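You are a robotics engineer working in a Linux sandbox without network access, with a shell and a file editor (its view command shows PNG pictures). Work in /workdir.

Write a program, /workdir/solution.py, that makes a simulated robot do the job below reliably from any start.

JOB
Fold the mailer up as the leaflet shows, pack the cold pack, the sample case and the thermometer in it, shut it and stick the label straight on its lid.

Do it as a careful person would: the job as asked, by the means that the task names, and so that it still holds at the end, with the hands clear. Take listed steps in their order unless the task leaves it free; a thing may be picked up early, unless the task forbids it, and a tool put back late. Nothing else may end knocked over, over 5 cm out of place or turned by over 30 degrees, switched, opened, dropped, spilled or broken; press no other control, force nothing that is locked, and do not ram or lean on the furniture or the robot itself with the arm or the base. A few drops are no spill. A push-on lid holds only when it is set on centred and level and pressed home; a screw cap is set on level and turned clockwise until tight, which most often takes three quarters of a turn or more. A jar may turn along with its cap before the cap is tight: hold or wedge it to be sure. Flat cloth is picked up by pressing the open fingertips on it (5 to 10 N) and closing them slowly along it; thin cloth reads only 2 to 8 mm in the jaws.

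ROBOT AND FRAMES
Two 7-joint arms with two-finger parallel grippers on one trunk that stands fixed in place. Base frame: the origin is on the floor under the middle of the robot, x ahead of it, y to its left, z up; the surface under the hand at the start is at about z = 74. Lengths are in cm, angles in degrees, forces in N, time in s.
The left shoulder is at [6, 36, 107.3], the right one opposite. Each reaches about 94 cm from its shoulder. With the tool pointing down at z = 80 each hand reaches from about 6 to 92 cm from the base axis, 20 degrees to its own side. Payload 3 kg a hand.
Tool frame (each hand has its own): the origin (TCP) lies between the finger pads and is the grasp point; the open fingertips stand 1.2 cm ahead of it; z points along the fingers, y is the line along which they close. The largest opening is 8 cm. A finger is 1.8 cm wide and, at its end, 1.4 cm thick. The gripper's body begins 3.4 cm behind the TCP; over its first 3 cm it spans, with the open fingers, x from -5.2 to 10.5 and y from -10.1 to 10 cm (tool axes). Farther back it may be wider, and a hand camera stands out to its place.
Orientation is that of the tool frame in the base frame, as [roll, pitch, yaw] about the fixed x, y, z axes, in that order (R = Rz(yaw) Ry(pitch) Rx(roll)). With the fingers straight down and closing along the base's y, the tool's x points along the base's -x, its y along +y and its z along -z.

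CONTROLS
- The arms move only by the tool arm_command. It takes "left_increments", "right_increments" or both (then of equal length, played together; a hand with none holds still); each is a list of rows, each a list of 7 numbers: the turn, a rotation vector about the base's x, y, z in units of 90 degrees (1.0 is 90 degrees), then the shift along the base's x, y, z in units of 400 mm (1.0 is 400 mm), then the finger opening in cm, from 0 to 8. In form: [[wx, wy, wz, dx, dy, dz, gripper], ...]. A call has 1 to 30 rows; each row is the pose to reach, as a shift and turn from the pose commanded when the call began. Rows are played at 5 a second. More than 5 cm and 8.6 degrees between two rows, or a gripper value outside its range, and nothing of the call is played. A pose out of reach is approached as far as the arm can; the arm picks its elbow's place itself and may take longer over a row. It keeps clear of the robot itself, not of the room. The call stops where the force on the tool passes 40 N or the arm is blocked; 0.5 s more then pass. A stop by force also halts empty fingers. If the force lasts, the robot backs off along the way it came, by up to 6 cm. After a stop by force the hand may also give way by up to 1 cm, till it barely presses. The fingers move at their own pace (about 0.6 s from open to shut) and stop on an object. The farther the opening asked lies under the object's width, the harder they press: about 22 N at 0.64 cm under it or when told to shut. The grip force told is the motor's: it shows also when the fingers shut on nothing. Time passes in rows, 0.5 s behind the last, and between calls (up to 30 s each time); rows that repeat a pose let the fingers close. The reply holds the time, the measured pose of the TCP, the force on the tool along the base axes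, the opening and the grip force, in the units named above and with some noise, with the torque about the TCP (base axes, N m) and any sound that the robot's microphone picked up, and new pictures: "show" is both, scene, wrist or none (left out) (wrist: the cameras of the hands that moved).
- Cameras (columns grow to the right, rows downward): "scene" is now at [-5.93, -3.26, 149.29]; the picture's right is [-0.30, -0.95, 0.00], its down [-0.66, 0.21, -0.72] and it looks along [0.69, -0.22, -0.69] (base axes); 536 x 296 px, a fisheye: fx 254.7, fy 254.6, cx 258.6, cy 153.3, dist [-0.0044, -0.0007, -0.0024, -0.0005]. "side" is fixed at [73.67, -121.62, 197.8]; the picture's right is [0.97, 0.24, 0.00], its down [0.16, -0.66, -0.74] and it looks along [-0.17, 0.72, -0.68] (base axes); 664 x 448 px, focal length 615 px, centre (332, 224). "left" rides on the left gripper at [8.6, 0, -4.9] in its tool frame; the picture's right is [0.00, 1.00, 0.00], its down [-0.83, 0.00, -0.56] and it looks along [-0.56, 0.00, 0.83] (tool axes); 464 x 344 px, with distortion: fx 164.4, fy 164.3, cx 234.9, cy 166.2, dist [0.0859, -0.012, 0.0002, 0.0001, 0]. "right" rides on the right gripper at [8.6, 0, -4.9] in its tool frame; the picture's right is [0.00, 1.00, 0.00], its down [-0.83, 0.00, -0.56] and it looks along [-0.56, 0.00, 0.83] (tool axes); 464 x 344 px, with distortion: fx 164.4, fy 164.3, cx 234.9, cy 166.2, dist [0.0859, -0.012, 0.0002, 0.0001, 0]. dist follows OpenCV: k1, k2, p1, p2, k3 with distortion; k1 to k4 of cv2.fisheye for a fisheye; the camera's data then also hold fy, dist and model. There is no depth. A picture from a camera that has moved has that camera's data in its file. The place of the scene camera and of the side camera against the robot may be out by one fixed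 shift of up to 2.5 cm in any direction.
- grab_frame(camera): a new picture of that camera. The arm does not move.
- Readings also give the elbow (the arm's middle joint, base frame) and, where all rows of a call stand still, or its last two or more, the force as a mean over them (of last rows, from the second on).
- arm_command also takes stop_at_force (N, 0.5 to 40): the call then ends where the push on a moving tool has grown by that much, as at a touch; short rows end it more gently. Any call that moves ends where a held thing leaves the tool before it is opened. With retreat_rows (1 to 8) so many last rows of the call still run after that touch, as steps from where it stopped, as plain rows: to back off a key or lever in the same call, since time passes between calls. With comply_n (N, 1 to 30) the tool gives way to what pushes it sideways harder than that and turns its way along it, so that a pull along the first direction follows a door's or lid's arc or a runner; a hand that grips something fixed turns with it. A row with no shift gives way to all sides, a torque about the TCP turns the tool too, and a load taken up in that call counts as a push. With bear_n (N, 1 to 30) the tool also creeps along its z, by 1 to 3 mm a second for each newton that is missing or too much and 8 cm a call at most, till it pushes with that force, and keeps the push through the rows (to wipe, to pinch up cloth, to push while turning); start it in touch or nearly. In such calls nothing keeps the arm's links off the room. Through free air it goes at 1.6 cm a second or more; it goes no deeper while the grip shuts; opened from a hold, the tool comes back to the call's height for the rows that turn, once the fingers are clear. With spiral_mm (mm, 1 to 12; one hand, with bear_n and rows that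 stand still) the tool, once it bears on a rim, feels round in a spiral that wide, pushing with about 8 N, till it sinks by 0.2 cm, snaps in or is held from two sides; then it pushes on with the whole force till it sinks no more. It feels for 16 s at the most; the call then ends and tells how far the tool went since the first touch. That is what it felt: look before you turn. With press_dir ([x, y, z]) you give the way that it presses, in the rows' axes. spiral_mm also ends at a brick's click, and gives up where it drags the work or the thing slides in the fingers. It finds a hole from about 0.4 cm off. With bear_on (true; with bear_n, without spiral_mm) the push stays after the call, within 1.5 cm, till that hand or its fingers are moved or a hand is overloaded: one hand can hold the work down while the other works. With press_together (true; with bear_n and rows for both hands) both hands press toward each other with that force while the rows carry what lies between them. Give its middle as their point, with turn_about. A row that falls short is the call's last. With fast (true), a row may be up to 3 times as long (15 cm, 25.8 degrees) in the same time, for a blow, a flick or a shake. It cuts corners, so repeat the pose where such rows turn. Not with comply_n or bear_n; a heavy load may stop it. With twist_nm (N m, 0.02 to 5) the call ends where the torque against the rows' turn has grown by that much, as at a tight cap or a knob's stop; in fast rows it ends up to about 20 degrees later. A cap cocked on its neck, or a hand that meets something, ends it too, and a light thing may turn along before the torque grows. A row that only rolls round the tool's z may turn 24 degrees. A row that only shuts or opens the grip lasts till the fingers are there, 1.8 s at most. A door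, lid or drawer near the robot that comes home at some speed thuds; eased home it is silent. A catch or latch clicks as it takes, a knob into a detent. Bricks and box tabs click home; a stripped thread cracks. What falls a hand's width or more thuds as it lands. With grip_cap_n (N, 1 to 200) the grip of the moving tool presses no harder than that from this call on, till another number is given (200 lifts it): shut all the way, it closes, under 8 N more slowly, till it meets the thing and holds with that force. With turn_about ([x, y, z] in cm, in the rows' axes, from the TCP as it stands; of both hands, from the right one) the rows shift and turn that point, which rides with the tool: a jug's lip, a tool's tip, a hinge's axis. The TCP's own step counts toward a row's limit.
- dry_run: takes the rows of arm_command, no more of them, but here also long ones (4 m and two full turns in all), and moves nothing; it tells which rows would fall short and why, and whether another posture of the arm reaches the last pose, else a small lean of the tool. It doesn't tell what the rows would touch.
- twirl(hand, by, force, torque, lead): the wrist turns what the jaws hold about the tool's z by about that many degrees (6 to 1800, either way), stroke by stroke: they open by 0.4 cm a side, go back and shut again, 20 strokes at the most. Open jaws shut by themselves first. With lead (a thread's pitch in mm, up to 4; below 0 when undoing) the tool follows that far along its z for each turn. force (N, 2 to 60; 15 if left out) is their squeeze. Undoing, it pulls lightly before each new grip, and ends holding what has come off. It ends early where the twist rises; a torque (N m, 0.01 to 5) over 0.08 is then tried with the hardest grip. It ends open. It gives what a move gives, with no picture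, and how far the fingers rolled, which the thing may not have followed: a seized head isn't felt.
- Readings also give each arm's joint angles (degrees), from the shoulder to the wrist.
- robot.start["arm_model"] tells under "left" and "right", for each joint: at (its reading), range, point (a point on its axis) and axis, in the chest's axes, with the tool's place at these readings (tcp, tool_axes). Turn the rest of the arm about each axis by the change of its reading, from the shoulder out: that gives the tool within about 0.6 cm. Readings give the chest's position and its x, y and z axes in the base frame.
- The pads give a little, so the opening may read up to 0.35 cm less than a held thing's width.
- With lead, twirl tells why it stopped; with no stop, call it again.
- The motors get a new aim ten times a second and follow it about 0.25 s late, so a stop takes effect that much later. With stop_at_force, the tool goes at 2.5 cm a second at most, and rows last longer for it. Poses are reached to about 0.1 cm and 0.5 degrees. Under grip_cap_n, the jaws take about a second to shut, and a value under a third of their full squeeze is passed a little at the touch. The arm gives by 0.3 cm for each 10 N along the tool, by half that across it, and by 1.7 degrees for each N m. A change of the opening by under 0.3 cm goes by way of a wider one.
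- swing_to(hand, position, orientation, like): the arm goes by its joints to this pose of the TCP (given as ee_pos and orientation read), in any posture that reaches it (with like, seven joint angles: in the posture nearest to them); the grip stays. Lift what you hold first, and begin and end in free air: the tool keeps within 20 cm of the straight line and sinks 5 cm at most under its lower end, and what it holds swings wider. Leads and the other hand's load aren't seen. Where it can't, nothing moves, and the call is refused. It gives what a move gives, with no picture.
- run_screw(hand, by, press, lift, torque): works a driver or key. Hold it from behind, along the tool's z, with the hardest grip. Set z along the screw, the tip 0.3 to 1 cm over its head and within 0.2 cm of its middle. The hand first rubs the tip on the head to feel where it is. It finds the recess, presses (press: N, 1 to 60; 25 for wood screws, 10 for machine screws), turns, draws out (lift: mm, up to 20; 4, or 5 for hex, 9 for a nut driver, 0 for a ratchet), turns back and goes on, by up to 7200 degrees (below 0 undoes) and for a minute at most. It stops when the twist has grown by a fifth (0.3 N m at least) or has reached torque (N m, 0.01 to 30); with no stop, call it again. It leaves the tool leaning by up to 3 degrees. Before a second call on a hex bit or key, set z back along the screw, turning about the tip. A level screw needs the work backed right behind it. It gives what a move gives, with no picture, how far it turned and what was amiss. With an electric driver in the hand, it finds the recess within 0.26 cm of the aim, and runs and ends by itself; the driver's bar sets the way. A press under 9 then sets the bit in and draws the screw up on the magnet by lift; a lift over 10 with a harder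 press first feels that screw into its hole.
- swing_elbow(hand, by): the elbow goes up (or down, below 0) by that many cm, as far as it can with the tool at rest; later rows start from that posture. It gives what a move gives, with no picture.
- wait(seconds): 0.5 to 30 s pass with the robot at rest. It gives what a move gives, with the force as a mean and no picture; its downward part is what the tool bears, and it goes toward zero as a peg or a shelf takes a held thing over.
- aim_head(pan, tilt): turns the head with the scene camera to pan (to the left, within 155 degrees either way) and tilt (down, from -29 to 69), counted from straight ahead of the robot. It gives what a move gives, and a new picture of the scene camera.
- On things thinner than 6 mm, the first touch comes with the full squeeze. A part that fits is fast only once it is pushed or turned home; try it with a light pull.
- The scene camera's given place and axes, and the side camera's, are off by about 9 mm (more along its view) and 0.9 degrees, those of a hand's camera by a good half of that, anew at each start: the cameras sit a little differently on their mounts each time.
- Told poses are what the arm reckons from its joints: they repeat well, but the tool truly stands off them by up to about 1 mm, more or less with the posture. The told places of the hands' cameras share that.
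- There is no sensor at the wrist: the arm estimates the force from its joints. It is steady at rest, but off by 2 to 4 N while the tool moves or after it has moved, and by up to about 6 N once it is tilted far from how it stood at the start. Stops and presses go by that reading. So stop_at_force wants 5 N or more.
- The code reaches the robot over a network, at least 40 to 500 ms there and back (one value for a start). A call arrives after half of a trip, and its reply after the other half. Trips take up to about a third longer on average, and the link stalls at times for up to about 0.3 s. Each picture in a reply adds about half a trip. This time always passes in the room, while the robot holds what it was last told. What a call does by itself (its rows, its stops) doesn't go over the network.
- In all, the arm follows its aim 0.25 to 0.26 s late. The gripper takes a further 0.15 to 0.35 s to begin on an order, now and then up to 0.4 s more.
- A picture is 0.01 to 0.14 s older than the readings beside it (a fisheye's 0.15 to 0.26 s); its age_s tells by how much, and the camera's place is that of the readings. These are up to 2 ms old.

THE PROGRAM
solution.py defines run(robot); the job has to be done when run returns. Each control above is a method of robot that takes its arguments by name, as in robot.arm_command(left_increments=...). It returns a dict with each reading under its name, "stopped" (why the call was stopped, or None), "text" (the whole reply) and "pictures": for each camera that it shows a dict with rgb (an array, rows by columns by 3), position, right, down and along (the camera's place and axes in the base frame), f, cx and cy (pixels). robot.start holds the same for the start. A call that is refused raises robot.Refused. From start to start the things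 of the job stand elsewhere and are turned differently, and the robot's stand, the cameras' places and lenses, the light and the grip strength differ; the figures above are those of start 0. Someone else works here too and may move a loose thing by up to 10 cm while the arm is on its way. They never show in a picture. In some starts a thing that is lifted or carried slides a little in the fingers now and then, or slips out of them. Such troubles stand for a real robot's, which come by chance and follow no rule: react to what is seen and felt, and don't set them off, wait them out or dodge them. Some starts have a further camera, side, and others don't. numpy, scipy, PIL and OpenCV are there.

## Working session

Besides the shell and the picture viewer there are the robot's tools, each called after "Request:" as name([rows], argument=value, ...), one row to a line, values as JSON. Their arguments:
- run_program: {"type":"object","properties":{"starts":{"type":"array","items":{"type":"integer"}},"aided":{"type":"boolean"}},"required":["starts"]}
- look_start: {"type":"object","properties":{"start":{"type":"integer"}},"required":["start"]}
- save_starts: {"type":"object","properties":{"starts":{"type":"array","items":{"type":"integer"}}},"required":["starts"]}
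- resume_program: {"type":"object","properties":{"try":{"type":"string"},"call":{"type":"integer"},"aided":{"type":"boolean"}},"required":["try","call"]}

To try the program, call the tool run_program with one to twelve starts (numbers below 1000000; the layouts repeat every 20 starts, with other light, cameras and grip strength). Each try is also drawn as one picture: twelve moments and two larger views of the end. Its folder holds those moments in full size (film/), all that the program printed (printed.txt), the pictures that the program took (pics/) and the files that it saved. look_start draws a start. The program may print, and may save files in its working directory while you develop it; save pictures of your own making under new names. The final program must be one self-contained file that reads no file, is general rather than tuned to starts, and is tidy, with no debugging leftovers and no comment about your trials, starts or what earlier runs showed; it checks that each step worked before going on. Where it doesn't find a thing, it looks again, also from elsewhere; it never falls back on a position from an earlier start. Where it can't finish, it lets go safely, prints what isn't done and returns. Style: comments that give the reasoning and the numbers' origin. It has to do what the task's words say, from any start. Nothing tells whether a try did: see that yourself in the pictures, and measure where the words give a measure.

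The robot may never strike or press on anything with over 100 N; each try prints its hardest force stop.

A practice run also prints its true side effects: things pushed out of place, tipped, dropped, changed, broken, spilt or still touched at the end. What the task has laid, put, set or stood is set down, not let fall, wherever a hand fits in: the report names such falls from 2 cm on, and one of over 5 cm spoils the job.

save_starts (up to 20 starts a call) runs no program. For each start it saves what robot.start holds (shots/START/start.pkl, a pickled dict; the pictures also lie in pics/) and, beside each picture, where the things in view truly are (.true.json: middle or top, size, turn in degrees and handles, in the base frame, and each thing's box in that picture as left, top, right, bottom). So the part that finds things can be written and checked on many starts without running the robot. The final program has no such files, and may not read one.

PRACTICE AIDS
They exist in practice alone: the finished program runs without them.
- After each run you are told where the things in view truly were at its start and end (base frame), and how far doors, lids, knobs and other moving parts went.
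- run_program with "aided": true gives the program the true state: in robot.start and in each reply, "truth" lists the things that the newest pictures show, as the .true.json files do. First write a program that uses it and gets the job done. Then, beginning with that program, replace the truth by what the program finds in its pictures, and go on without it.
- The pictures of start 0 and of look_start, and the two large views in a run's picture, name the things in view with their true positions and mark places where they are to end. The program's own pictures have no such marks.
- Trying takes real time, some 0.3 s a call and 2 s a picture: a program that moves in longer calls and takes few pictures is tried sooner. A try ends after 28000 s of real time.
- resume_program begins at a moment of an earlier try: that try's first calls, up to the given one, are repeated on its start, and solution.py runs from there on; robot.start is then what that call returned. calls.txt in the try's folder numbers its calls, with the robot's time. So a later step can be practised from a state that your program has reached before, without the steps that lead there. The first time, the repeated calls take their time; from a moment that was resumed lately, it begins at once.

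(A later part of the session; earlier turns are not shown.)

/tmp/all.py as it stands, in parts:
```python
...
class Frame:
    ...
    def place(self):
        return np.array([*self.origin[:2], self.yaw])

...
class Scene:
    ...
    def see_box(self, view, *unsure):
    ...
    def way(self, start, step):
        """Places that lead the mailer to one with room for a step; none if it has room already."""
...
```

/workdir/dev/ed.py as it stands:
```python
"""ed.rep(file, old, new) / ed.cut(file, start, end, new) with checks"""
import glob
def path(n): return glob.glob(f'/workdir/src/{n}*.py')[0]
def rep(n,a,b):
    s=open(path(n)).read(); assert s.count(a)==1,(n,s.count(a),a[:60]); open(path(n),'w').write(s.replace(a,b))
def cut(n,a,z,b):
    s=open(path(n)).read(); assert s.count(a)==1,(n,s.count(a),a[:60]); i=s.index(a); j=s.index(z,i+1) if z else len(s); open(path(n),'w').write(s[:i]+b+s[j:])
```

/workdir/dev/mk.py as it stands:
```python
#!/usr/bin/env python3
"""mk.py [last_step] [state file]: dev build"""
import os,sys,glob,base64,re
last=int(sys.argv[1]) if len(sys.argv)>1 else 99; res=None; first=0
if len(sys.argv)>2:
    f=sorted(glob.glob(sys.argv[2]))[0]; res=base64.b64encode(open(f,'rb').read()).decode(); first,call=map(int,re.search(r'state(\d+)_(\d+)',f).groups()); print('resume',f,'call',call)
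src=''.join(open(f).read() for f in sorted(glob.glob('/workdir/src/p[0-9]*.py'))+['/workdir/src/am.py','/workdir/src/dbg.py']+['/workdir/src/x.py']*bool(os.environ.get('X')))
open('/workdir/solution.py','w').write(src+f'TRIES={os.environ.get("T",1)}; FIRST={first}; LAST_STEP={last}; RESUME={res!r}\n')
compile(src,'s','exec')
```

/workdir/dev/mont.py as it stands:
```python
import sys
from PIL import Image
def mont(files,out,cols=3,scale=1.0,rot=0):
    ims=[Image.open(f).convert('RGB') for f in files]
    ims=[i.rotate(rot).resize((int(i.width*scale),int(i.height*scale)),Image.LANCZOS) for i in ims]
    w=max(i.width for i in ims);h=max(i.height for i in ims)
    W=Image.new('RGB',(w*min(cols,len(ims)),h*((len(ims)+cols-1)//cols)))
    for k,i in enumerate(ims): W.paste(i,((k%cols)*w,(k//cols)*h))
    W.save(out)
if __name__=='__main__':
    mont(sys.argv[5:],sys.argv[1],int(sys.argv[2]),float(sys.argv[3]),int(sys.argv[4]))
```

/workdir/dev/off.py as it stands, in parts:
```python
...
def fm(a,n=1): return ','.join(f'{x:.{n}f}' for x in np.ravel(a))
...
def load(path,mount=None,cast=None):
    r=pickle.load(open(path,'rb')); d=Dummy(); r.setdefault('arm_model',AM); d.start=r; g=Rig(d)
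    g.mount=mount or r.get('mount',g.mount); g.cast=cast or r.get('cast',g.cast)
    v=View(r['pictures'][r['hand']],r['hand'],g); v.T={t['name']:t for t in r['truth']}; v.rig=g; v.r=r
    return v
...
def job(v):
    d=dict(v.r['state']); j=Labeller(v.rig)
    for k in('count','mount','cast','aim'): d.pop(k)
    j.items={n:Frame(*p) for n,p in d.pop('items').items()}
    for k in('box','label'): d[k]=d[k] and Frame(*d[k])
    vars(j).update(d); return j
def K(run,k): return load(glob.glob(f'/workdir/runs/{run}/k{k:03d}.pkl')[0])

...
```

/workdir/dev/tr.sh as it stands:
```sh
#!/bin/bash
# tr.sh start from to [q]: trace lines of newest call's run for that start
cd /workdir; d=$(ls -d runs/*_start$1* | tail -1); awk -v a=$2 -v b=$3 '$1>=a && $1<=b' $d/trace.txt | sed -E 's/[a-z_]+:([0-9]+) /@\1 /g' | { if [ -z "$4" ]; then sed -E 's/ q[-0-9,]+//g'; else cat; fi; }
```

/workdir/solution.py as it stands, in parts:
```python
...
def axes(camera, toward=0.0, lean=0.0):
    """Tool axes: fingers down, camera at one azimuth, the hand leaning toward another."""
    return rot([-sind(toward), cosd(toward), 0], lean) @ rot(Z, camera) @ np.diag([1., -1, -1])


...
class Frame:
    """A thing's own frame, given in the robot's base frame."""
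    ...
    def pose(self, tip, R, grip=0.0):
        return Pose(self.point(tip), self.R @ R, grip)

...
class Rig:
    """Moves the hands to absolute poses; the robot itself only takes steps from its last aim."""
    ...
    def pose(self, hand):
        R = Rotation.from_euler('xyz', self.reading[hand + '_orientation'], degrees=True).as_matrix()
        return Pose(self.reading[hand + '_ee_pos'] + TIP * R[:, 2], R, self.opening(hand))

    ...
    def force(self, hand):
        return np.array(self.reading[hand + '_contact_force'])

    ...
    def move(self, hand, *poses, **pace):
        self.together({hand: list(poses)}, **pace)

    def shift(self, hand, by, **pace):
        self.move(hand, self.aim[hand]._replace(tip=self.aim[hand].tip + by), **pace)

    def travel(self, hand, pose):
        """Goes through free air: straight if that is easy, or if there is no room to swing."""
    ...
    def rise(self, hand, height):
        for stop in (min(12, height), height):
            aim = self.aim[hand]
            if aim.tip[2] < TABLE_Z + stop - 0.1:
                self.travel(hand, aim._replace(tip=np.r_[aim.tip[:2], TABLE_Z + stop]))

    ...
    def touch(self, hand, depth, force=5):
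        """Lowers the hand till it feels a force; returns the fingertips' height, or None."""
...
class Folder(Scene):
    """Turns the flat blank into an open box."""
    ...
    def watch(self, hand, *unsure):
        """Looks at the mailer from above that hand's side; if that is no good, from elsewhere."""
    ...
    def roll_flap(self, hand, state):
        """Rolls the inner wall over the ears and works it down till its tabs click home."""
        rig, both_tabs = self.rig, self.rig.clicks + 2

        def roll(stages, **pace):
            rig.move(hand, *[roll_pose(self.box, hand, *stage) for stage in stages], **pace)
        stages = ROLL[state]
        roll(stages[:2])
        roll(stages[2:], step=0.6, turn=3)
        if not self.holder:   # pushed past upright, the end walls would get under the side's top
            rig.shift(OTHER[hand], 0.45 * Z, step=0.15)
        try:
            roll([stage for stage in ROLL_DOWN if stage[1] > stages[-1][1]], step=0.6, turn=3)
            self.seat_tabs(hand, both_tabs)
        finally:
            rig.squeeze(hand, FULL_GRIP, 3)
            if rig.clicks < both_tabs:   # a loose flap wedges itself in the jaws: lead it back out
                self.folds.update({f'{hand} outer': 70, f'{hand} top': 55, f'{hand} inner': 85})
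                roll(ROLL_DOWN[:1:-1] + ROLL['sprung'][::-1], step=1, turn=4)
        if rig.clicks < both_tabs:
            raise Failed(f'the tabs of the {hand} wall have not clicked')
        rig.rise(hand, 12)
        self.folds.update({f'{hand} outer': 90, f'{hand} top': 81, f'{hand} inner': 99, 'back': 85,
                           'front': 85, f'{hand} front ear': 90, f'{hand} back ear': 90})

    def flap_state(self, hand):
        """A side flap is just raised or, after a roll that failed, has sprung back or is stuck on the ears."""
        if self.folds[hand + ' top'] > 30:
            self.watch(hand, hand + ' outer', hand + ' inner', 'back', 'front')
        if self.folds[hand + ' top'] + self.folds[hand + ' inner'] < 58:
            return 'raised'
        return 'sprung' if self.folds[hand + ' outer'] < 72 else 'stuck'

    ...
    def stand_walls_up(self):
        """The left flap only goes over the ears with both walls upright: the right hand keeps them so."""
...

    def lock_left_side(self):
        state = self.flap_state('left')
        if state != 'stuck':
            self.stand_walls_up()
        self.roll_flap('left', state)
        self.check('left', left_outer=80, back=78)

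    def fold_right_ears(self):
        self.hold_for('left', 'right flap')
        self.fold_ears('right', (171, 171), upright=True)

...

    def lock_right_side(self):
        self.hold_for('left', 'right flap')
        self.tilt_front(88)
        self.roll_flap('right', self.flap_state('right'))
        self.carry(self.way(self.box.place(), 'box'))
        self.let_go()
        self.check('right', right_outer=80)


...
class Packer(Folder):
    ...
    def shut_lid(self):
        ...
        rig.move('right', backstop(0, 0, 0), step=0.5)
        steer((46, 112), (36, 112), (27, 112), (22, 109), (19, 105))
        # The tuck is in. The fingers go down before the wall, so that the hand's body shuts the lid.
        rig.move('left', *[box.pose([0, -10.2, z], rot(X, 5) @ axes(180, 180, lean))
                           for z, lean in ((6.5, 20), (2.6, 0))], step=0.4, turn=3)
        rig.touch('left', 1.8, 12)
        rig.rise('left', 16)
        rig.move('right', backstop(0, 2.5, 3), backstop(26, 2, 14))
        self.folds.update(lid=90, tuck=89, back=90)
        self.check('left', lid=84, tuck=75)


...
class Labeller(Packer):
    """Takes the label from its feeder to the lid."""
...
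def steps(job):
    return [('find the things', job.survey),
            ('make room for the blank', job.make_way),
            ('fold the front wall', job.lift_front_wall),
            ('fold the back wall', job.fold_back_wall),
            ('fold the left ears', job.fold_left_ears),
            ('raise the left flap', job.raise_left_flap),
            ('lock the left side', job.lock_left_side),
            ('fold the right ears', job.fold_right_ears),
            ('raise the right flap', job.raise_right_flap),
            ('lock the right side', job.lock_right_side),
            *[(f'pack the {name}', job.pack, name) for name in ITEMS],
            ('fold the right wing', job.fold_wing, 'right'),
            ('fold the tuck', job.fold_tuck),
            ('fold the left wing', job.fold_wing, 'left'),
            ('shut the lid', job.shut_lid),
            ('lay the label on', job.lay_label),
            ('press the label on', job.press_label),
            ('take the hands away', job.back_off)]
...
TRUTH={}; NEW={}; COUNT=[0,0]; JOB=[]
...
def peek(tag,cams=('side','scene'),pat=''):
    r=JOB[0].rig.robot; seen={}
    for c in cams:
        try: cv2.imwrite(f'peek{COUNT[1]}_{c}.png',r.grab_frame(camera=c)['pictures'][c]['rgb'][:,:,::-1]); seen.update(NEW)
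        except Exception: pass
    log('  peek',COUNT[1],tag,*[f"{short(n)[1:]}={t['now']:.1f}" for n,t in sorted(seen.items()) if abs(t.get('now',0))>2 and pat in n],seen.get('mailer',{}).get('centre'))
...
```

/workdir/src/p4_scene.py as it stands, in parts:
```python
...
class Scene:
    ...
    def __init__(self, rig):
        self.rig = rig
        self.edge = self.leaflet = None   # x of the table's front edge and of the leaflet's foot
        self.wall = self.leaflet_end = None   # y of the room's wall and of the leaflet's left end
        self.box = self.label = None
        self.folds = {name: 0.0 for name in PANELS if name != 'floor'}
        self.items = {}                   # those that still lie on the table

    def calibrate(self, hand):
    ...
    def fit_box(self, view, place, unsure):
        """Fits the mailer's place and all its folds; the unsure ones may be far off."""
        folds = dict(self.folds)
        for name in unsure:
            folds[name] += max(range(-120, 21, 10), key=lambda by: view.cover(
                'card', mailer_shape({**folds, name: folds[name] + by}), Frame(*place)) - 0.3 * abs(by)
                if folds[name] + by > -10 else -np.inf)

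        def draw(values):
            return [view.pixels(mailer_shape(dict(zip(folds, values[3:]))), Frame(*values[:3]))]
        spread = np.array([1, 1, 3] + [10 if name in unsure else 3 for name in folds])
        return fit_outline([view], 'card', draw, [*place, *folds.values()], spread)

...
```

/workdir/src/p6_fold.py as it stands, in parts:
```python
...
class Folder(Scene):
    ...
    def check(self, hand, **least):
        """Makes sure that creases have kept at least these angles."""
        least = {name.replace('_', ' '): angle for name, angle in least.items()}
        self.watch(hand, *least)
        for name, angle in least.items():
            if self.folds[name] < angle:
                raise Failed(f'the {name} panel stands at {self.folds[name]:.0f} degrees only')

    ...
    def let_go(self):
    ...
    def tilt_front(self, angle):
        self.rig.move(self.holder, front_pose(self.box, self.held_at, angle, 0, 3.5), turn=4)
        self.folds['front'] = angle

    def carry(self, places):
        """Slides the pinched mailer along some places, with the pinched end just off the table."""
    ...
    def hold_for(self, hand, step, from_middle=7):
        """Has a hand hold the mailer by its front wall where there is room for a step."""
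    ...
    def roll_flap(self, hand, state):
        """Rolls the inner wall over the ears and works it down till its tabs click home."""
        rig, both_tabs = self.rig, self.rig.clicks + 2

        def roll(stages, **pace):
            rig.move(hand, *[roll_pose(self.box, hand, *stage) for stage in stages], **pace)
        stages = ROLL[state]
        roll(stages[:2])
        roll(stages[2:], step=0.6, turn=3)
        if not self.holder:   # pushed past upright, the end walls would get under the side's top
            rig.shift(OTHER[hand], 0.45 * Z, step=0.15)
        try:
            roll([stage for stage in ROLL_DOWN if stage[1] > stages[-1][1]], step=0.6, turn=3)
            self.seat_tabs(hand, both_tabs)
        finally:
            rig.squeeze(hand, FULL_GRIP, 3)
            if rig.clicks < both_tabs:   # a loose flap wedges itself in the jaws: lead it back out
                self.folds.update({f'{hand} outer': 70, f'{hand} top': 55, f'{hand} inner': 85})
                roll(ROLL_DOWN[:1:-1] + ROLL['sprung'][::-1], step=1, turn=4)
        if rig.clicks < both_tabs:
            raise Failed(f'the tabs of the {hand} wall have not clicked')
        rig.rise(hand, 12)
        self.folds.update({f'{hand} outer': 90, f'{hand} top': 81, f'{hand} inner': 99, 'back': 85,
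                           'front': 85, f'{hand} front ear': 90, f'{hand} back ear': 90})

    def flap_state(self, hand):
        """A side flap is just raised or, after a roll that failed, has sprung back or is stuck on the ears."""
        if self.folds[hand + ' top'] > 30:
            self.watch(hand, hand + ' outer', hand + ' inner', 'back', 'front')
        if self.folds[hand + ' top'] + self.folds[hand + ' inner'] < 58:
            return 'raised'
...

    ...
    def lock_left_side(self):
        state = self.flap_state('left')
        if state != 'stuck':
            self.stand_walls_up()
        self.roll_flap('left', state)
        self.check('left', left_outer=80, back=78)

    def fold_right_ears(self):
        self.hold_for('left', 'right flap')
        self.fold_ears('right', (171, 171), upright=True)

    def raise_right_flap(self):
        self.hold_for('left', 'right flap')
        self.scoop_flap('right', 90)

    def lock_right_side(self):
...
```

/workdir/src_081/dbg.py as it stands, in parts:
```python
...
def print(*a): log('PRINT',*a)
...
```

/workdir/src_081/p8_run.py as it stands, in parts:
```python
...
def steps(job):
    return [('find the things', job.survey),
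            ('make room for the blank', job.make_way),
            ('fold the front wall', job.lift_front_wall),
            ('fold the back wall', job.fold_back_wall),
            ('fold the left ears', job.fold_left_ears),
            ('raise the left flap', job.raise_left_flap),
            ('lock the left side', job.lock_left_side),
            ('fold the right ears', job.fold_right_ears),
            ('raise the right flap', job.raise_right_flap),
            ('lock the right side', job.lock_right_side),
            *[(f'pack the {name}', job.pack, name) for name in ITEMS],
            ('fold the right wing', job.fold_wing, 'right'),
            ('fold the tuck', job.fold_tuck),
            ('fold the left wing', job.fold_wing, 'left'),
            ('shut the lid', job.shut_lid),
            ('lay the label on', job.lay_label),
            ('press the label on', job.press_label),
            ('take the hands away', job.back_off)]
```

Request:
resume_program(try="081_start57", call=568, aided=true)

```text
start 57: the program ran to its end; ended at 1092 s after 25 calls; force stops 0; side effects: none; picture: runs/083_start57/film.png
truly, at the start (base frame, cm): mailer middle [47.5, -1.2, 74.1], turned -70.0 degrees; cold pack middle [67.7, 24.8, 74.9], turned 178.0 degrees; mailer inside top [47.8, -1.1, 74.3], turned -70.0 degrees; sample case middle [53.7, 24.8, 75.0], turned 3.0 degrees; thermometer middle [58.0, 44.5, 74.8], turned -56.0 degrees; label middle [53.7, -39.0, 81.5], turned -79.0 degrees; mailer left inner wall middle [40.6, 18.0, 74.1], turned to 0.0 degrees (shut 90.0, open 0.0); mailer left wall top middle [41.8, 14.8, 74.1], turned to 0.0 degrees (shut 90.0, open 0.0); mailer left back ear middle [52.0, 14.0, 74.1], turned to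 0.0 degrees (shut 90.0, open 0.0); mailer right outer wall middle [52.0, -14.0, 74.1], turned to 0.0 degrees (shut 90.0, open 0.0); mailer left outer wall middle [42.9, 11.5, 74.1], turned to 0.0 degrees (shut 90.0, open 0.0); mailer right wall top middle [53.1, -17.2, 74.1], turned to 0.0 degrees (shut 90.0, open 0.0); mailer right back ear middle [60.6, -10.2, 74.1], turned to 0.0 degrees (shut 90.0, open 0.0); mailer left lid wing middle [61.6, 16.0, 74.1], turned to 0.0 degrees (shut 90.0, open 0.0); mailer right inner wall middle [54.3, -20.5, 74.1], turned to 0.0 degrees (shut 90.0, open 0.0); mailer right front ear middle [42.9, -16.5, 74.1], turned to -0.0 degrees (shut 90.0, open 0.0)
truly, at the end (base frame, cm): mailer middle [47.9, -3.1, 74.1], turned -90.0 degrees; cold pack middle [48.2, -7.9, 75.2], turned -90.0 degrees; mailer inside top [48.3, -3.1, 74.3], turned -90.0 degrees; sample case middle [48.0, 1.5, 75.3], turned -90.0 degrees; thermometer middle [48.0, -3.1, 75.1], turned -90.0 degrees; label middle [47.5, -4.8, 80.4], turned -89.0 degrees; mailer left wall top middle [47.9, 6.9, 80.5], turned to 76.8 degrees (shut 90.0, open 0.0); mailer left lid wing middle [48.1, 6.1, 77.9], turned to 89.4 degrees (shut 90.0, open 0.0); mailer left inner wall middle [47.9, 6.6, 77.5], turned to 102.4 degrees (shut 90.0, open 0.0); mailer left outer wall middle [47.9, 7.3, 77.3], turned to 89.7 degrees (shut 90.0, open 0.0); mailer left front ear middle [44.1, 6.9, 77.5], turned to 89.5 degrees (shut 90.0, open 0.0); mailer left back ear middle [51.5, 6.9, 77.2], turned to 89.6 degrees (shut 90.0, open 0.0); mailer lid middle [48.1, -3.1, 80.2], turned to 92.7 degrees (shut 90.0, open 0.0); mailer tuck flap middle [41.8, -3.1, 77.2], turned to 86.5 degrees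 (shut 90.0, open 0.0); mailer back wall middle [54.3, -3.1, 77.3], turned to 89.4 degrees (shut 90.0, open 0.0); mailer front wall middle [41.1, -3.0, 77.3], turned to 83.8 degrees (shut 90.0, open 0.0)
truly, parts that move: mailer left inner wall turns from 90 (shut) to 0 (open) degrees: 0 at the start, 0 to 113.5 on the way, 102.4 at the end; mailer left wall top turns from 90 (shut) to 0 (open) degrees: 0 at the start, 0 to 83.8 on the way, 76.8 at the end; mailer left back ear turns from 90 (shut) to 0 (open) degrees: 0 at the start, 0 to 170.5 on the way, 89.6 at the end; mailer right outer wall turns from 90 (shut) to 0 (open) degrees: 0 at the start, -0.7 to 90.5 on the way, 89.6 at the end; mailer left outer wall turns from 90 (shut) to 0 (open) degrees: 0 at the start, -0.7 to 93.4 on the way, 89.7 at the end; mailer right wall top turns from 90 (shut) to 0 (open) degrees: 0 at the start, -0.1 to 97.7 on the way, 79.4 at the end; mailer right back ear turns from 90 (shut) to 0 (open) degrees: 0 at the start, 0 to 163.2 on the way, 89.6 at the end; mailer left lid wing turns from 90 (shut) to 0 (open) degrees: 0 at the start, 0 to 168.4 on the way, 89.4 at the end
```

```bash
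cd /workdir; cut -c1-220 runs/083_start57/log.txt; cut -c1-230 runs/082_start52/log.txt | head -30; cat /tmp/sa.txt | cut -c1-200 | head -30
```

```text
  peek 3 start z27.99 f-1,-1,-2 c0 LOW=89.7 LWT=76.7 RIW=99.9 ROW=89.6 RWT=79.4 [47.9, -3.1, 74.1]
  peek 9 touch z6.73 f-1,0,1 c0 BW=89.4 FW=83.8 LIW=102.5 LOW=89.8 LWT=76.7 [47.9, -3.1, 74.1]
  peek 13 press z6.67 f1,-0,4 c0 BW=89.4 FW=83.8 LIW=102.5 LOW=89.9 LWT=76.7 [47.9, -3.1, 74.1]
  peek 17 press z6.62 f-4,1,7 c0 BW=89.4 FW=83.8 LIW=102.4 LOW=90.3 LWT=76.7 [47.9, -3.1, 74.1]
  peek 21 press z6.59 f-1,0,9 c0 BW=89.4 FW=83.8 LIW=102.4 LOW=90.2 LWT=76.8 [47.9, -3.1, 74.1]
  peek 25 off z9.89 f0,-0,-2 c0 BW=89.4 FW=83.8 LIW=102.4 LOW=89.7 LWT=76.8 [47.9, -3.1, 74.1]
== 9 lock the right side call 402 t=714
  k41r 0.92 46,6,-90 err 0.0,-1.2,-0.5 F=87/87 LFE=90/90 LBE=89/90 LO=85/90 LT=79/80 LI=100/99
  k42r 0.90 46,6,-90 err 0.0,-1.2,-0.3 B=87/86 RFE=92/92
  k43r 0.89 47,6,-91 err 0.2,-1.2,-0.8
  k44r 0.90 46,6,-90 err 0.0,-1.3,-0.5 F=87/88 B=87/86 RO=59 RI=83
   TEXT 427 lock_right_side:1518 roll_flap:1422 stopped in row 6 (right hand): the force on the tool passed its limit at 50 N (the readings are from after the stop); the commanded pose is now the measured one
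FAIL Failed('the arm stopped: stopped in row 6 (right hand): the force on the tool passed its limit at 50 N (the readings are from after the stop); the commanded pose is now the measured one') lock_right_side:1518 roll_flap:1422 r
  truth BW=91 FW=87 LBE=90 LFE=90 LIW=99 LOW=90 LWT=81 RBE=89 RFE=87 RIW=25 ROW=47 RWT=64 [46.4, 7.6, 74.2] -90.0
PRINT Could not lock the right side: the arm stopped: stopped in row 6 (right hand): the force on the tool passed its limit at 50 N (the readings are from after the stop); the commanded pose is now the measured one.
== 9 lock the right side call 460 t=800
  k45r 0.99 46,7,-90 err -0.0,-0.5,-0.4 RT=52/64 RI=31/25
  k46r 0.99 46,7,-90 err -0.1,-0.4,-0.4 B=89/91 RFE=82/87
   TEXT 466 hold_for:1250 take_front:1211 stopped in row 4 (left hand): the force on the tool passed its limit at 40 N (the readings are from after the stop); the commanded pose is now the measured one
FAIL Failed('the arm stopped: stopped in row 4 (left hand): the force on the tool passed its limit at 40 N (the readings are from after the stop); the commanded pose is now the measured one') lock_right_side:1516 hold_for:1250 tak
  truth BW=91 FW=87 LBE=90 LFE=90 LIW=99 LOW=90 LWT=81 RBE=89 RFE=87 RIW=25 ROW=47 RWT=64 [46.4, 7.6, 74.1] -90.0
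PRINT Could not lock the right side: the arm stopped: stopped in row 4 (left hand): the force on the tool passed its limit at 40 N (the readings are from after the stop); the commanded pose is now the measured one.
== 9 lock the right side call 477 t=826
  k47r 1.00 46,7,-91 err 0.1,-0.3,-0.5
  k48r 0.99 46,7,-90 err 0.0,-0.3,-0.4
   TEXT 483 hold_for:1250 take_front:1211 stopped in row 4 (left hand): the force on the tool passed its limit at 40 N (the readings are from after the stop); the commanded pose is now the measured one
FAIL Failed('the arm stopped: stopped in row 4 (left hand): the force on the tool passed its limit at 40 N (the readings are from after the stop); the commanded pose is now the measured one') lock_right_side:1516 hold_for:1250 tak
  truth BW=91 FW=88 LBE=90 LFE=90 LIW=99 LOW=90 LWT=81 RBE=89 RFE=87 RIW=25 ROW=47 RWT=63 [46.4, 7.6, 74.1] -90.0
PRINT Could not lock the right side: the arm stopped: stopped in row 4 (left hand): the force on the tool passed its limit at 40 N (the readings are from after the stop); the commanded pose is now the measured one.
PRINT Not done: lock the right side, pack the cold pack.
 lift_front_wall:1322 near: 3=12.1
 lift_front_wall:1323 near: 1=12.3 2=12.9 3=11.5 4=12.4 6=12.8 7=12.9 8=12.8 9=13.0 12=12.8 13=12.9 14=11.6 15=12.7 16=12.9 17=12.2 19=11.8
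 lift_front_wall:1326 near: 3=12.5
 lock_left_side:1503 tilt_front:1233 l q6: 8=3.9
 lock_right_side:1518 roll_flap:1422 near: 7=13.0 15=13.0
 pack:1686 draw_out:1600 l own: 7=11.1
 pack:1686 draw_out:1600 l q4: 7=2.5
 pack:1686 draw_out:1600 l q7: 7=3.0
0=663 1=442 2=685 3=767 4=279 5=433 6=544 7=1166 8=670 9=732 10=479 11=1052 12=530 13=541 14=576 15=500 16=370 17=318 18=744 19=463 
pack:1686=70 lock_right_side:1518=56 lift_front_wall:1323=22 fold_right_ears:1509=159 fold_tuck:1739=30 fold_left_ears:1480=40 fold_back_wall:1350=90 shut_lid:1767=18 fold_back_wall:1351=19 press_labe
```

```bash
cd /workdir && dev/tr.sh 52 403 432 q | cut -c1-170; dev/tr.sh 52 461 467 q | cut -c1-170; python3 dev/mont.py pics/m.png 2 1 0 runs/082_start52/fail46[7-9]* runs/082_start52/fail470*
```

```text
403 @1250 @1202 l:37.37,14.13,91.26 f0,-1,3 o3.96 q0,166,7,17,-62 r:46.98,-31.00,103.18 f-1,1,1 o6.2 q2,147,1,54,6
404 @1175 @1155 l:37.37,14.13,91.27 f-1,-1,2 o3.96 q0,166,7,17,-62 r:41.09,-12.09,99.09 f1,-0,2 o8.01 q0,156,15,32,-44
406 @1204 @1178 l:38.04,13.54,85.29 f0,-0,2 o7.96 q0,165,16,2,-69 r:41.15,-12.01,99.14 f1,1,2 o8.01 q0,156,16,32,-44
408 @1250 @1211 l:39.64,13.54,78.92 f-0,-1,2 o4.18 q7,154,38,8,-90 r:41.18,-12.05,99.12 f1,2,1 o8.01 q0,156,16,32,-44
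409 @1250 @1212 l:39.62,13.55,78.92 f-0,-1,2 o0.95 q7,154,38,8,-90 r:41.17,-12.03,99.12 f1,2,2 o8.01 q0,156,16,32,-44
410 @1220 @1185 l:39.66,13.55,78.92 f-1,-1,4 o0.29 q7,154,38,7,-90 r:41.17,-12.04,99.12 f1,2,2 o8.01 q0,156,16,32,-44
411 @1220 @1186 l:40.03,13.54,78.97 f-2,-2,3 o0.29 q6,153,37,8,-90 r:41.17,-12.04,99.12 f1,1,2 o8.01 q0,156,16,32,-44
413 @1517 @1233 l:39.81,13.57,78.93 f-1,1,7 o0.29 q6,154,41,5,-93 r:41.16,-12.03,99.12 f1,2,2 o8.01 q0,156,16,32,-44
415 @1518 @1417 l:39.79,13.62,78.93 f-3,-1,7 o0.29 q6,154,41,5,-92 r:46.26,-7.22,80.35 f-1,2,4 o5.72 q-4,137,92,33,-53
416 @1518 @1418 l:39.78,13.61,78.92 f-0,-0,6 o0.29 q6,154,41,5,-92 r:46.25,-4.96,80.72 f-0,-0,4 o3.72 q-3,135,89,29,-47
417 @1518 @1422 l:39.78,13.62,78.92 f-0,1,3 o0.29 q6,154,41,5,-93 r:46.40,-2.55,80.76 f-4,1,21 o3.94 q-7,133,65,20,-19
418 @1518 @1422 l:39.77,13.62,78.92 f1,-0,1 o0.29 q6,154,41,5,-93 r:46.40,-2.53,80.76 f-5,1,22 o3.94 q1,134,61,17,-16
419 @1518 @1422 l:39.78,13.62,78.92 f-2,1,3 o0.29 q6,154,41,5,-93 r:46.40,-2.52,80.75 f-2,1,22 o3.94 q7,134,57,15,-14
420 @1518 @1422 l:39.78,13.62,78.92 f-3,3,7 o0.29 q6,154,41,5,-93 r:46.40,-2.50,80.76 f-2,0,22 o3.92 q14,135,52,13,-10
421 @1518 @1422 l:39.78,13.61,78.92 f-4,4,5 o0.29 q6,154,41,5,-93 r:46.41,-2.50,80.75 f-3,2,22 o3.94 q20,136,46,11,-6
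422 @1518 @1422 l:39.78,13.61,78.92 f-5,2,7 o0.29 q6,154,41,5,-92 r:46.40,-2.50,80.74 f-2,0,23 o3.94 q25,137,40,9,-2
423 @1518 @1422 l:39.78,13.61,78.92 f-4,3,8 o0.29 q6,154,41,5,-93 r:46.40,-2.50,80.73 f-2,1,22 o3.96 q28,137,35,8,2
424 @1518 @1422 l:39.78,13.60,78.92 f-2,2,5 o0.29 q6,154,41,5,-93 r:46.40,-2.50,80.73 f-1,1,22 o3.96 q32,138,27,7,8
425 @1518 @1422 l:39.78,13.60,78.92 f2,-0,2 o0.29 q6,154,41,5,-93 r:46.40,-2.49,80.73 f-0,2,22 o3.96 q34,139,19,6,14
426 @1518 @1422 l:39.78,13.60,78.91 f-2,3,5 o0.29 q6,154,41,5,-93 r:46.40,-2.48,80.72 f-0,3,23 o3.96 q36,139,11,6,20
427 @1518 @1422 l:39.85,13.69,78.91 f-1,1,2 o0.29 q6,154,42,5,-93 r:46.44,-2.01,81.14 f2,2,2 o3.87 q20,136,5,14,31
428 @1518 @1425 l:39.82,13.63,78.91 f-3,0,6 o0.29 q6,154,41,4,-93 r:46.49,-2.23,81.07 f1,2,4 o3.04 q19,136,5,14,31
429 @1518 @1428 l:39.80,13.66,78.91 f-3,1,6 o0.29 q6,154,42,5,-93 r:46.42,-2.04,81.12 f2,2,4 o2.99 q23,136,-1,14,36
430 @1518 @1428 l:39.81,13.64,78.91 f-2,-2,3 o0.29 q6,154,42,4,-93 r:46.42,-2.08,81.10 f3,2,3 o2.97 q25,136,-6,14,39
431 @1518 @1428 l:39.79,13.59,78.91 f0,-2,3 o0.26 q6,154,41,5,-93 r:46.24,-3.51,80.39 f-1,3,6 o3.76 q49,142,-2,-1,22
432 @1518 @1428 l:39.79,13.60,78.91 f-2,-0,3 o0.26 q6,154,41,5,-93 r:46.25,-3.49,80.39 f0,2,6 o3.76 q50,142,4,-1,17
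461 @1250 @1202 l:37.56,13.59,91.12 f1,-1,2 o3.98 q-2,165,6,16,-61 r:46.98,-30.94,103.20 f-0,2,0 o7.94 q2,147,1,54,6
462 @1175 @1155 l:37.57,13.59,91.14 f0,0,4 o3.98 q-2,165,6,17,-61 r:41.50,-12.59,99.13 f-1,0,3 o7.94 q0,156,15,31,-45
464 @1204 @1178 l:38.07,14.29,85.23 f0,-2,2 o7.99 q-3,165,19,2,-72 r:41.48,-12.57,99.13 f-0,2,2 o7.94 q0,156,15,31,-45
466 @1250 @1211 l:41.70,14.77,81.70 f-1,-1,0 o3.15 q-2,153,31,14,-88 r:41.47,-12.55,99.12 f0,2,2 o7.94 q0,156,15,31,-45Traceback (most recent call last):
  File "/workdir/dev/mont.py", line 11, in <module>
    mont(sys.argv[5:],sys.argv[1],int(sys.argv[2]),float(sys.argv[3]),int(sys.argv[4]))
    ~~~~^^^^^^^^^^^^^^^^^^^^^^^^^^^^^^^^^^^^^^^^^^^^^^^^^^^^^^^^^^^^^^^^^^^^^^^^^^^^^^^
  File "/workdir/dev/mont.py", line 4, in mont
    ims=[Image.open(f).convert('RGB') for f in files]
         ~~~~~~~~~~^^^
    fp = builtins.open(filename, "rb")
FileNotFoundError: [Errno 2] No such file or directory: 'runs/082_start52/fail470*'
```

View /workdir/pics/m.png

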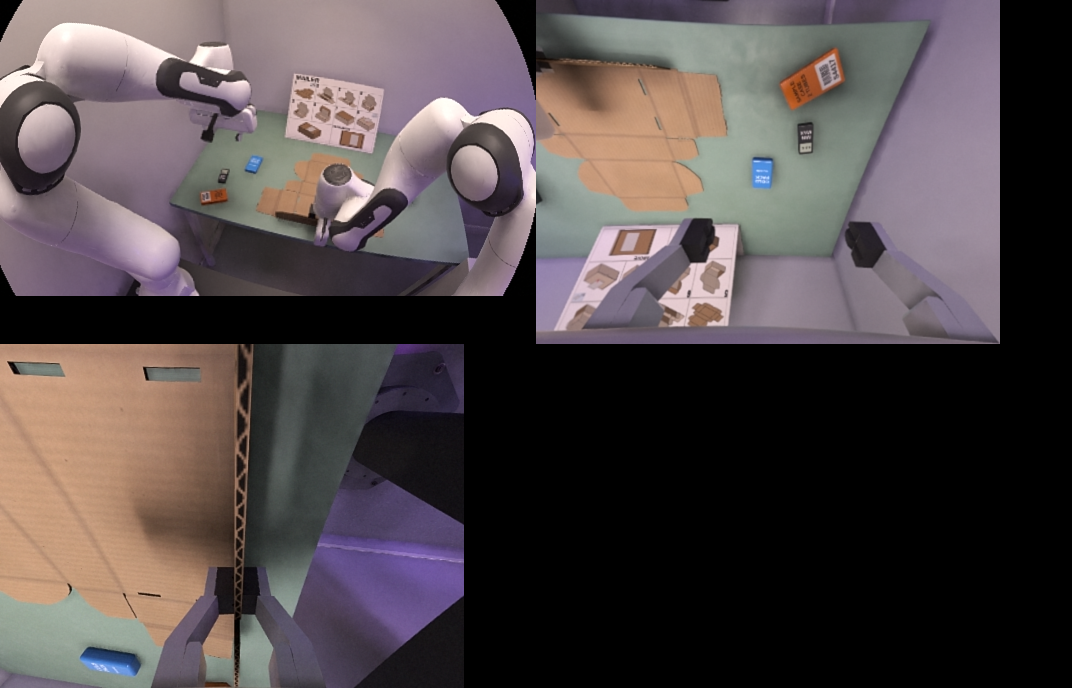

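```bash
cd /workdir && cat > dev/e.py <<'E'
from ed import *
rep('p4',"        self.items = {}                   # those that still lie on the table\n",
"        self.locked = {}                  # the folds that the tabs hold at a known angle\n        self.items = {}                   # those that still lie on the table\n")
rep('p4',"        folds = dict(self.folds)\n        for name in unsure:\n","        folds = {**self.folds, **self.locked}\n        unsure = [name for name in unsure if name not in self.locked]\n        for name in unsure:\n")
rep('p6',"""        self.folds.update({f'{hand} outer': 90, f'{hand} top': 81, f'{hand} inner': 99, 'back': 85,
                           'front': 85, f'{hand} front ear': 90, f'{hand} back ear': 90})
""","""        locked = {f'{hand} outer': 90, f'{hand} top': 81, f'{hand} inner': 99, 'back': 86, 'front': 86,
                  f'{hand} front ear': 90, f'{hand} back ear': 90}
        self.folds.update(locked)
        self.check(hand, **{hand + '_outer': 80})
        self.locked.update(locked)
""")
rep('p6',"        self.check('left', left_outer=80, back=78)\n","")
rep('p6',"""        self.hold_for('left', 'right flap')
        self.tilt_front(88)
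        self.roll_flap('right', self.flap_state('right'))
        self.carry(self.way(self.box.place(), 'box'))
        self.let_go()
        self.check('right', right_outer=80)
""","""        state = self.flap_state('right')
        self.hold_for('left', 'right flap')
        self.tilt_front(88)
        self.roll_flap('right', state)

    def set_box_straight(self):
        self.hold_for('left', 'box')
        self.let_go()
""")
rep('p8',"            ('lock the right side', job.lock_right_side),\n","            ('lock the right side', job.lock_right_side),\n            ('set the box straight', job.set_box_straight),\n")
print('ok')
E
cd dev && python3 e.py && cat > v.py <<'E'
from off import *
L={'left outer':90,'left top':81,'left inner':99,'back':86,'front':86,'left front ear':90,'left back ear':90}
for r,k in (('082_start52',41),('081_start52',38),('081_start52',37)):
    v=K(r,k); j=job(v); j.locked=dict(L); j.folds.update({'right outer':70,'right top':55,'right inner':85})
    print(fm(j.box.place()),v.T['mailer']['centre'],[v.T.get('mailer right '+n,{}).get('now') for n in('outer wall','wall top','inner wall')])
    for i in range(3):
        ok=j.see_box(v,*(('right outer','right inner','back','front') if i==0 else ())); print(ok,fm(j.box.place()),fm([j.folds[n] for n in('right outer','right top','right inner','front','back','left outer')],0))
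# truth of back/front after both locks
import collections
S=collections.defaultdict(list)
for r in sorted(glob.glob('/workdir/runs/081_*')):
    for f in sorted(glob.glob(r+'/k*.pkl')):
        d=pickle.load(open(f,'rb')); T={t['name']:t for t in d['truth']}
        if d['state']['folds']['left inner']>90:
            for n in('back wall','front wall'):
                if 'mailer '+n in T: S[n].append(T['mailer '+n]['now'])
for n,a in S.items(): print(n,np.percentile(a,[0,5,25,50,75,95,100]))
E
python3 v.py
```

```text
ok
46.1,6.9,-90.3 [46.3, 7.6, 74.1] [None, None, 2.9]
True 46.3,6.5,-90.4 57,55,84,86,87,85
True 46.4,6.5,-90.4 58,55,84,86,87,85
True 46.4,6.7,-90.4 56,54,83,86,87,87
46.0,7.0,-90.0 [46.1, 7.2, 74.1] [None, None, None]
True 46.1,6.9,-90.4 52,54,30,87,86,90
True 46.1,6.9,-90.4 52,54,30,87,86,90
True 46.2,6.9,-90.4 52,54,30,86,86,90
46.0,7.0,-90.0 [46.1, 7.2, 74.2] [None, None, None]
True 46.1,6.9,-90.1 52,54,31,86,86,90
True 46.1,6.9,-90.0 52,54,30,86,86,90
True 46.1,6.9,-90.0 52,54,30,86,86,90
front wall [83.8 83.9 87.  87.3 87.6 89.5 89.7]
back wall [83.9 83.9 84.  85.9 87.9 89.1 91.1]
```

```bash
cd /workdir && cat > dev/e.py <<'E'
from ed import *
cut('p6',"        rig.rise(hand, 12)\n        locked = {","    def flap_state",'''        self.locked.update({f'{hand} outer': 90, f'{hand} top': 81, f'{hand} inner': 99, 'back': 86,
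                            'front': 86, f'{hand} front ear': 90, f'{hand} back ear': 90})
        self.folds.update(self.locked)
        rig.rise(hand, 12)
        self.watch(hand)

''')
cut('p6',"    def lock_left_side","    def fold_right_ears",'')
cut('p6',"    def lock_right_side","    def set_box_straight",'''    def lock_side(self, hand):
        if hand + ' inner' in self.locked:
            return
        state = self.flap_state(hand)
        if hand == 'right':
            self.hold_for('left', 'right flap')
            self.tilt_front(88)
        elif state != 'stuck':
            self.stand_walls_up()
        self.roll_flap(hand, state)

''')
rep('p8',"job.lock_left_side","job.lock_side, 'left'")
rep('p8',"job.lock_right_side","job.lock_side, 'right'")
rep('p7',"        self.folds.update(lid=90, tuck=89, back=90)\n","        self.folds.update(lid=90, tuck=89)\n        self.locked.update(back=90)\n")
print('ok')
E
cd dev && python3 e.py && cd .. && T=3 dev/mk.py 11 'runs/081_start52/state9_402*' && cat >> solution.py <<'E'
_run=run
_si=Folder.__init__
def si(s,rig):
    _si(s,rig); s.locked={'left outer':90,'left top':81,'left inner':99,'back':86,'front':86,'left front ear':90,'left back ear':90}
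    s.folds.update({'right outer':61,'right top':102,'right inner':5})
Folder.__init__=si
def run(robot):
    global RESUME
    if robot.start['clock']<1000: return _run(robot)
    RESUME=None
    job=Labeller(Rig(robot)); rig=job.rig
    P=lambda t: peek(f'{t} z{rig.pose("left").tip[2]-74:.2f} f{fm(rig.force("left"),0)} c{rig.clicks}',('side',),'wall')
    peek('start',('scene','side','right'),'wall'); t=TRUTH['mailer']; box=Frame(*t['centre'][:2],t['yaw'])
    rig.travel('left',box.pose([-10.8,0,14],axes(-90),0))
    rig.move('left',box.pose([-10.8,0,7.2],axes(-90),0))
    rig.touch('left',1.2,6); P('touch')
    for i in range(4):
        rig.shift('left',-0.4*Z,step=0.1); P('press')
    rig.rise('left',10); P('off')
E
```

```text
ok
resume runs/081_start52/state9_402.pkl call 402
```

Request:
resume_program(try="081_start57", call=568, aided=true)

```text
start 57: the program ran to its end; ended at 1092 s after 17 calls; force stops 0; side effects: none; picture: runs/084_start57/film.png
truly, at the start (base frame, cm): mailer middle [47.5, -1.2, 74.1], turned -70.0 degrees; cold pack middle [67.7, 24.8, 74.9], turned 178.0 degrees; mailer inside top [47.8, -1.1, 74.3], turned -70.0 degrees; sample case middle [53.7, 24.8, 75.0], turned 3.0 degrees; thermometer middle [58.0, 44.5, 74.8], turned -56.0 degrees; label middle [53.7, -39.0, 81.5], turned -79.0 degrees; mailer left inner wall middle [40.6, 18.0, 74.1], turned to 0.0 degrees (shut 90.0, open 0.0); mailer left wall top middle [41.8, 14.8, 74.1], turned to 0.0 degrees (shut 90.0, open 0.0); mailer left back ear middle [52.0, 14.0, 74.1], turned to 0.0 degrees (shut 90.0, open 0.0); mailer right outer wall middle [52.0, -14.0, 74.1], turned to 0.0 degrees (shut 90.0, open 0.0); mailer left outer wall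 middle [42.9, 11.5, 74.1], turned to 0.0 degrees (shut 90.0, open 0.0); mailer right wall top middle [53.1, -17.2, 74.1], turned to 0.0 degrees (shut 90.0, open 0.0); mailer right back ear middle [60.6, -10.2, 74.1], turned to 0.0 degrees (shut 90.0, open 0.0); mailer left lid wing middle [61.6, 16.0, 74.1], turned to 0.0 degrees (shut 90.0, open 0.0); mailer right inner wall middle [54.3, -20.5, 74.1], turned to 0.0 degrees (shut 90.0, open 0.0); mailer right front ear middle [42.9, -16.5, 74.1], turned to -0.0 degrees (shut 90.0, open 0.0)
truly, at the end (base frame, cm): mailer middle [47.9, -3.1, 74.1], turned -90.0 degrees; label middle [47.5, -4.8, 80.4], turned -89.0 degrees; mailer left wall top middle [48.0, 6.9, 80.5], turned to 83.0 degrees (shut 90.0, open 0.0); mailer left inner wall middle [48.0, 6.5, 77.4], turned to 96.3 degrees (shut 90.0, open 0.0); mailer left outer wall middle [48.0, 7.2, 77.3], turned to 89.6 degrees (shut 90.0, open 0.0); mailer left front ear middle [44.1, 6.9, 77.4], turned to 89.5 degrees (shut 90.0, open 0.0); mailer lid middle [48.1, -3.1, 80.2], turned to 92.7 degrees (shut 90.0, open 0.0); mailer tuck flap middle [41.9, -3.1, 77.2], turned to 86.5 degrees (shut 90.0, open 0.0); mailer back wall middle [54.3, -3.2, 77.3], turned to 89.4 degrees (shut 90.0, open 0.0); mailer front wall middle [41.2, -3.1, 77.3], turned to 84.2 degrees (shut 90.0, open 0.0); mailer right lid wing middle [48.0, -12.3, 77.9], turned to 89.1 degrees (shut 90.0, open 0.0); mailer right wall top middle [47.8, -13.1, 80.5], turned to 79.4 degrees (shut 90.0, open 0.0); mailer right inner wall middle [47.8, -12.7, 77.5], turned to 99.8 degrees (shut 90.0, open 0.0); mailer right front ear middle [44.0, -13.1, 77.4], turned to 89.5 degrees (shut 90.0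, open 0.0); mailer right outer wall middle [47.8, -13.5, 77.3], turned to 89.6 degrees (shut 90.0, open 0.0); label feeder middle [57.2, -38.3, 77.7], turned -79.0 degrees
truly, parts that move: mailer left inner wall turns from 90 (shut) to 0 (open) degrees: 0 at the start, 0 to 102.5 on the way, 96.3 at the end; mailer left wall top turns from 90 (shut) to 0 (open) degrees: 0 at the start, 0 to 83 on the way, 83 at the end; mailer left back ear turns from 90 (shut) to 0 (open) degrees: 0 at the start, 0 to 0 on the way, 0 at the end; mailer right outer wall turns from 90 (shut) to 0 (open) degrees: 0 at the start, 0 to 89.6 on the way, 89.6 at the end; mailer left outer wall turns from 90 (shut) to 0 (open) degrees: 0 at the start, 0 to 90.4 on the way, 89.6 at the end; mailer right wall top turns from 90 (shut) to 0 (open) degrees: 0 at the start, 0 to 79.4 on the way, 79.4 at the end; mailer right back ear turns from 90 (shut) to 0 (open) degrees: 0 at the start, 0 to 0 on the way, 0 at the end; mailer left lid wing turns from 90 (shut) to 0 (open) degrees: 0 at the start, 0 to 0 on the way, 0 at the end
```

```bash
cd /workdir; cut -c1-220 runs/084_start57/log.txt
```

```text
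  peek 3 start BW=89.4 FW=83.8 LIW=102.5 LOW=89.7 LWT=76.7 RIW=99.9 ROW=89.6 RWT=79.4 [47.9, -3.1, 74.1]
  peek 7 touch z6.75 f-1,0,1 c0 BW=89.4 FW=83.8 LIW=102.5 LOW=89.8 LWT=76.7 RIW=99.9 ROW=89.6 RWT=79.4 [47.9, -3.1, 74.1]
  peek 9 press z6.61 f-3,1,7 c0 BW=89.4 FW=83.8 LIW=102.5 LOW=90.3 LWT=76.7 RIW=99.9 ROW=89.6 RWT=79.4 [47.9, -3.1, 74.1]
  peek 11 press z6.52 f-5,1,14 c0 BW=89.4 FW=83.8 LIW=101.9 LOW=90.4 LWT=77.3 RIW=99.9 ROW=89.6 RWT=79.4 [47.9, -3.1, 74.1]
  peek 13 press z6.46 f-5,4,22 c0 BW=89.4 FW=83.9 LIW=99.4 LOW=90.4 LWT=79.8 RIW=99.9 ROW=89.6 RWT=79.4 [47.9, -3.1, 74.1]
  peek 15 press z6.41 f-8,6,32 c0 BW=89.4 FW=84.1 LIW=96.7 LOW=90.4 LWT=82.6 RIW=99.8 ROW=89.6 RWT=79.4 [47.9, -3.1, 74.1]
  peek 17 off z9.89 f-1,-2,-3 c0 BW=89.4 FW=84.2 LIW=96.3 LOW=89.6 LWT=83.0 RIW=99.8 ROW=89.6 RWT=79.4 [47.9, -3.1, 74.1]
```

```bash
cd /workdir && cat > dev/e.py <<'E'
from ed import *
rep('p6',"        self.folds.update(self.locked)\n        rig.rise(hand, 12)\n","        self.folds.update(self.locked)\n        rig.touch(hand, 3, 28)   # the tabs click as they enter their slots: the hand's body seats them fully\n        rig.rise(hand, 12)\n")
print('ok')
E
cd dev && python3 e.py && cd .. && T=3 dev/mk.py 10 'runs/081_start52/state9_402*' && cat >> solution.py <<'E'
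_si=Folder.__init__
def si(s,rig):
    _si(s,rig); s.locked={'left outer':90,'left top':81,'left inner':99,'back':86,'front':86,'left front ear':90,'left back ear':90}
    s.folds.update({'right outer':61,'right top':102,'right inner':5})
Folder.__init__=si
E
```

```text
ok
resume runs/081_start52/state9_402.pkl call 402
```

Request:
resume_program(try="081_start52", call=402, aided=true)

```text
start 52: the program ran to its end; ended at 892 s after 115 calls; force stops 1, the hardest at 42 N; side effects: none; picture: runs/085_start52/film.png
truly, at the start (base frame, cm): mailer middle [39.2, 4.1, 74.1], turned -113.0 degrees; cold pack middle [48.0, 34.2, 74.9], turned 38.0 degrees; mailer inside top [39.6, 3.9, 74.3], turned -113.0 degrees; sample case middle [38.7, 44.4, 75.0], turned 85.0 degrees; thermometer middle [49.7, 47.3, 74.8], turned 38.0 degrees; label middle [61.5, -30.8, 81.5], turned -80.0 degrees; mailer lid middle [56.7, -3.4, 74.1], turned to -0.0 degrees (shut 90.0, open 0.0); mailer right lid wing middle [52.2, -14.0, 74.1], turned to 0.0 degrees (shut 90.0, open 0.0); mailer tuck flap middle [65.0, -6.9, 74.1], turned to -0.0 degrees (shut 90.0, open 0.0); mailer back wall middle [48.0, 0.3, 74.1], turned to -0.0 degrees (shut 90.0, open 0.0); mailer right back ear middle [42.9, -11.4, 74.1], turned to 0.0 degrees (shut 90.0, open 0.0); mailer left lid wing middle [61.3, 7.2, 74.1], turned to 0.0 degrees (shut 90.0, open 0.0); label feeder middle [65.0, -30.1, 77.7], turned -80.0 degrees; mailer left inner wall middle [47.3, 22.9, 74.1], turned to 0.0 degrees (shut 90.0, open 0.0); mailer left back ear middle [53.0, 12.2, 74.1], turned to 0.0 degrees (shut 90.0, open 0.0); mailer right outer wall middle [33.9, -8.3, 74.1], turned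 to 0.0 degrees (shut 90.0, open 0.0)
truly, at the end (base frame, cm): mailer middle [48.0, -2.8, 74.1], turned -90.0 degrees; cold pack middle [58.1, 39.8, 74.9], turned 38.0 degrees; mailer inside top [48.4, -2.8, 74.3], turned -90.0 degrees; sample case middle [38.7, 44.4, 75.0], turned 85.0 degrees; thermometer middle [49.7, 47.3, 74.8], turned 38.0 degrees; label middle [61.5, -30.8, 81.5], turned -80.0 degrees; mailer left wall top middle [48.0, 7.3, 80.5], turned to 80.7 degrees (shut 90.0, open 0.0); mailer left lid wing middle [54.2, 8.8, 86.8], turned to 0.3 degrees (shut 90.0, open 0.0); mailer left front ear middle [44.3, 7.3, 77.3], turned to 89.6 degrees (shut 90.0, open 0.0); mailer left inner wall middle [48.0, 6.9, 77.5], turned to 98.5 degrees (shut 90.0, open 0.0); mailer left outer wall middle [48.0, 7.6, 77.3], turned to 89.6 degrees (shut 90.0, open 0.0); mailer tuck flap middle [54.0, -2.8, 95.7], turned to 0.0 degrees (shut 90.0, open 0.0); mailer front wall middle [41.4, -2.7, 77.3], turned to 87.4 degrees (shut 90.0, open 0.0); mailer lid middle [54.2, -2.8, 86.7], turned to -0.0 degrees (shut 90.0, open 0.0); mailer right lid wing middle [54.1, -14.3, 86.8], turned to 0.1 degrees (shut 90.0, open 0.0); mailer back wall middle [54.3, -2.8, 77.3], turned to 90.9 degrees (shut 90.0, open 0.0)
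truly, parts that move: mailer lid turns from 90 (shut) to 0 (open) degrees: -0 at the start, -0 to -0 on the way, -0 at the end; mailer right lid wing turns from 90 (shut) to 0 (open) degrees: 0 at the start, 0 to 0.1 on the way, 0.1 at the end; mailer tuck flap turns from 90 (shut) to 0 (open) degrees: -0 at the start, -0 to -0 on the way, 0 at the end; mailer back wall turns from 90 (shut) to 0 (open) degrees: -0 at the start, -0 to 91.1 on the way, 90.9 at the end; mailer right back ear turns from 90 (shut) to 0 (open) degrees: 0 at the start, 0 to 124 on the way, 89.8 at the end; mailer left lid wing turns from 90 (shut) to 0 (open) degrees: 0 at the start, 0 to 0.3 on the way, 0.3 at the end; mailer left inner wall turns from 90 (shut) to 0 (open) degrees: 0 at the start, 0 to 98.7 on the way, 98.5 at the end; mailer left back ear turns from 90 (shut) to 0 (open) degrees: 0 at the start, 0 to 89.6 on the way, 89.6 at the end
```

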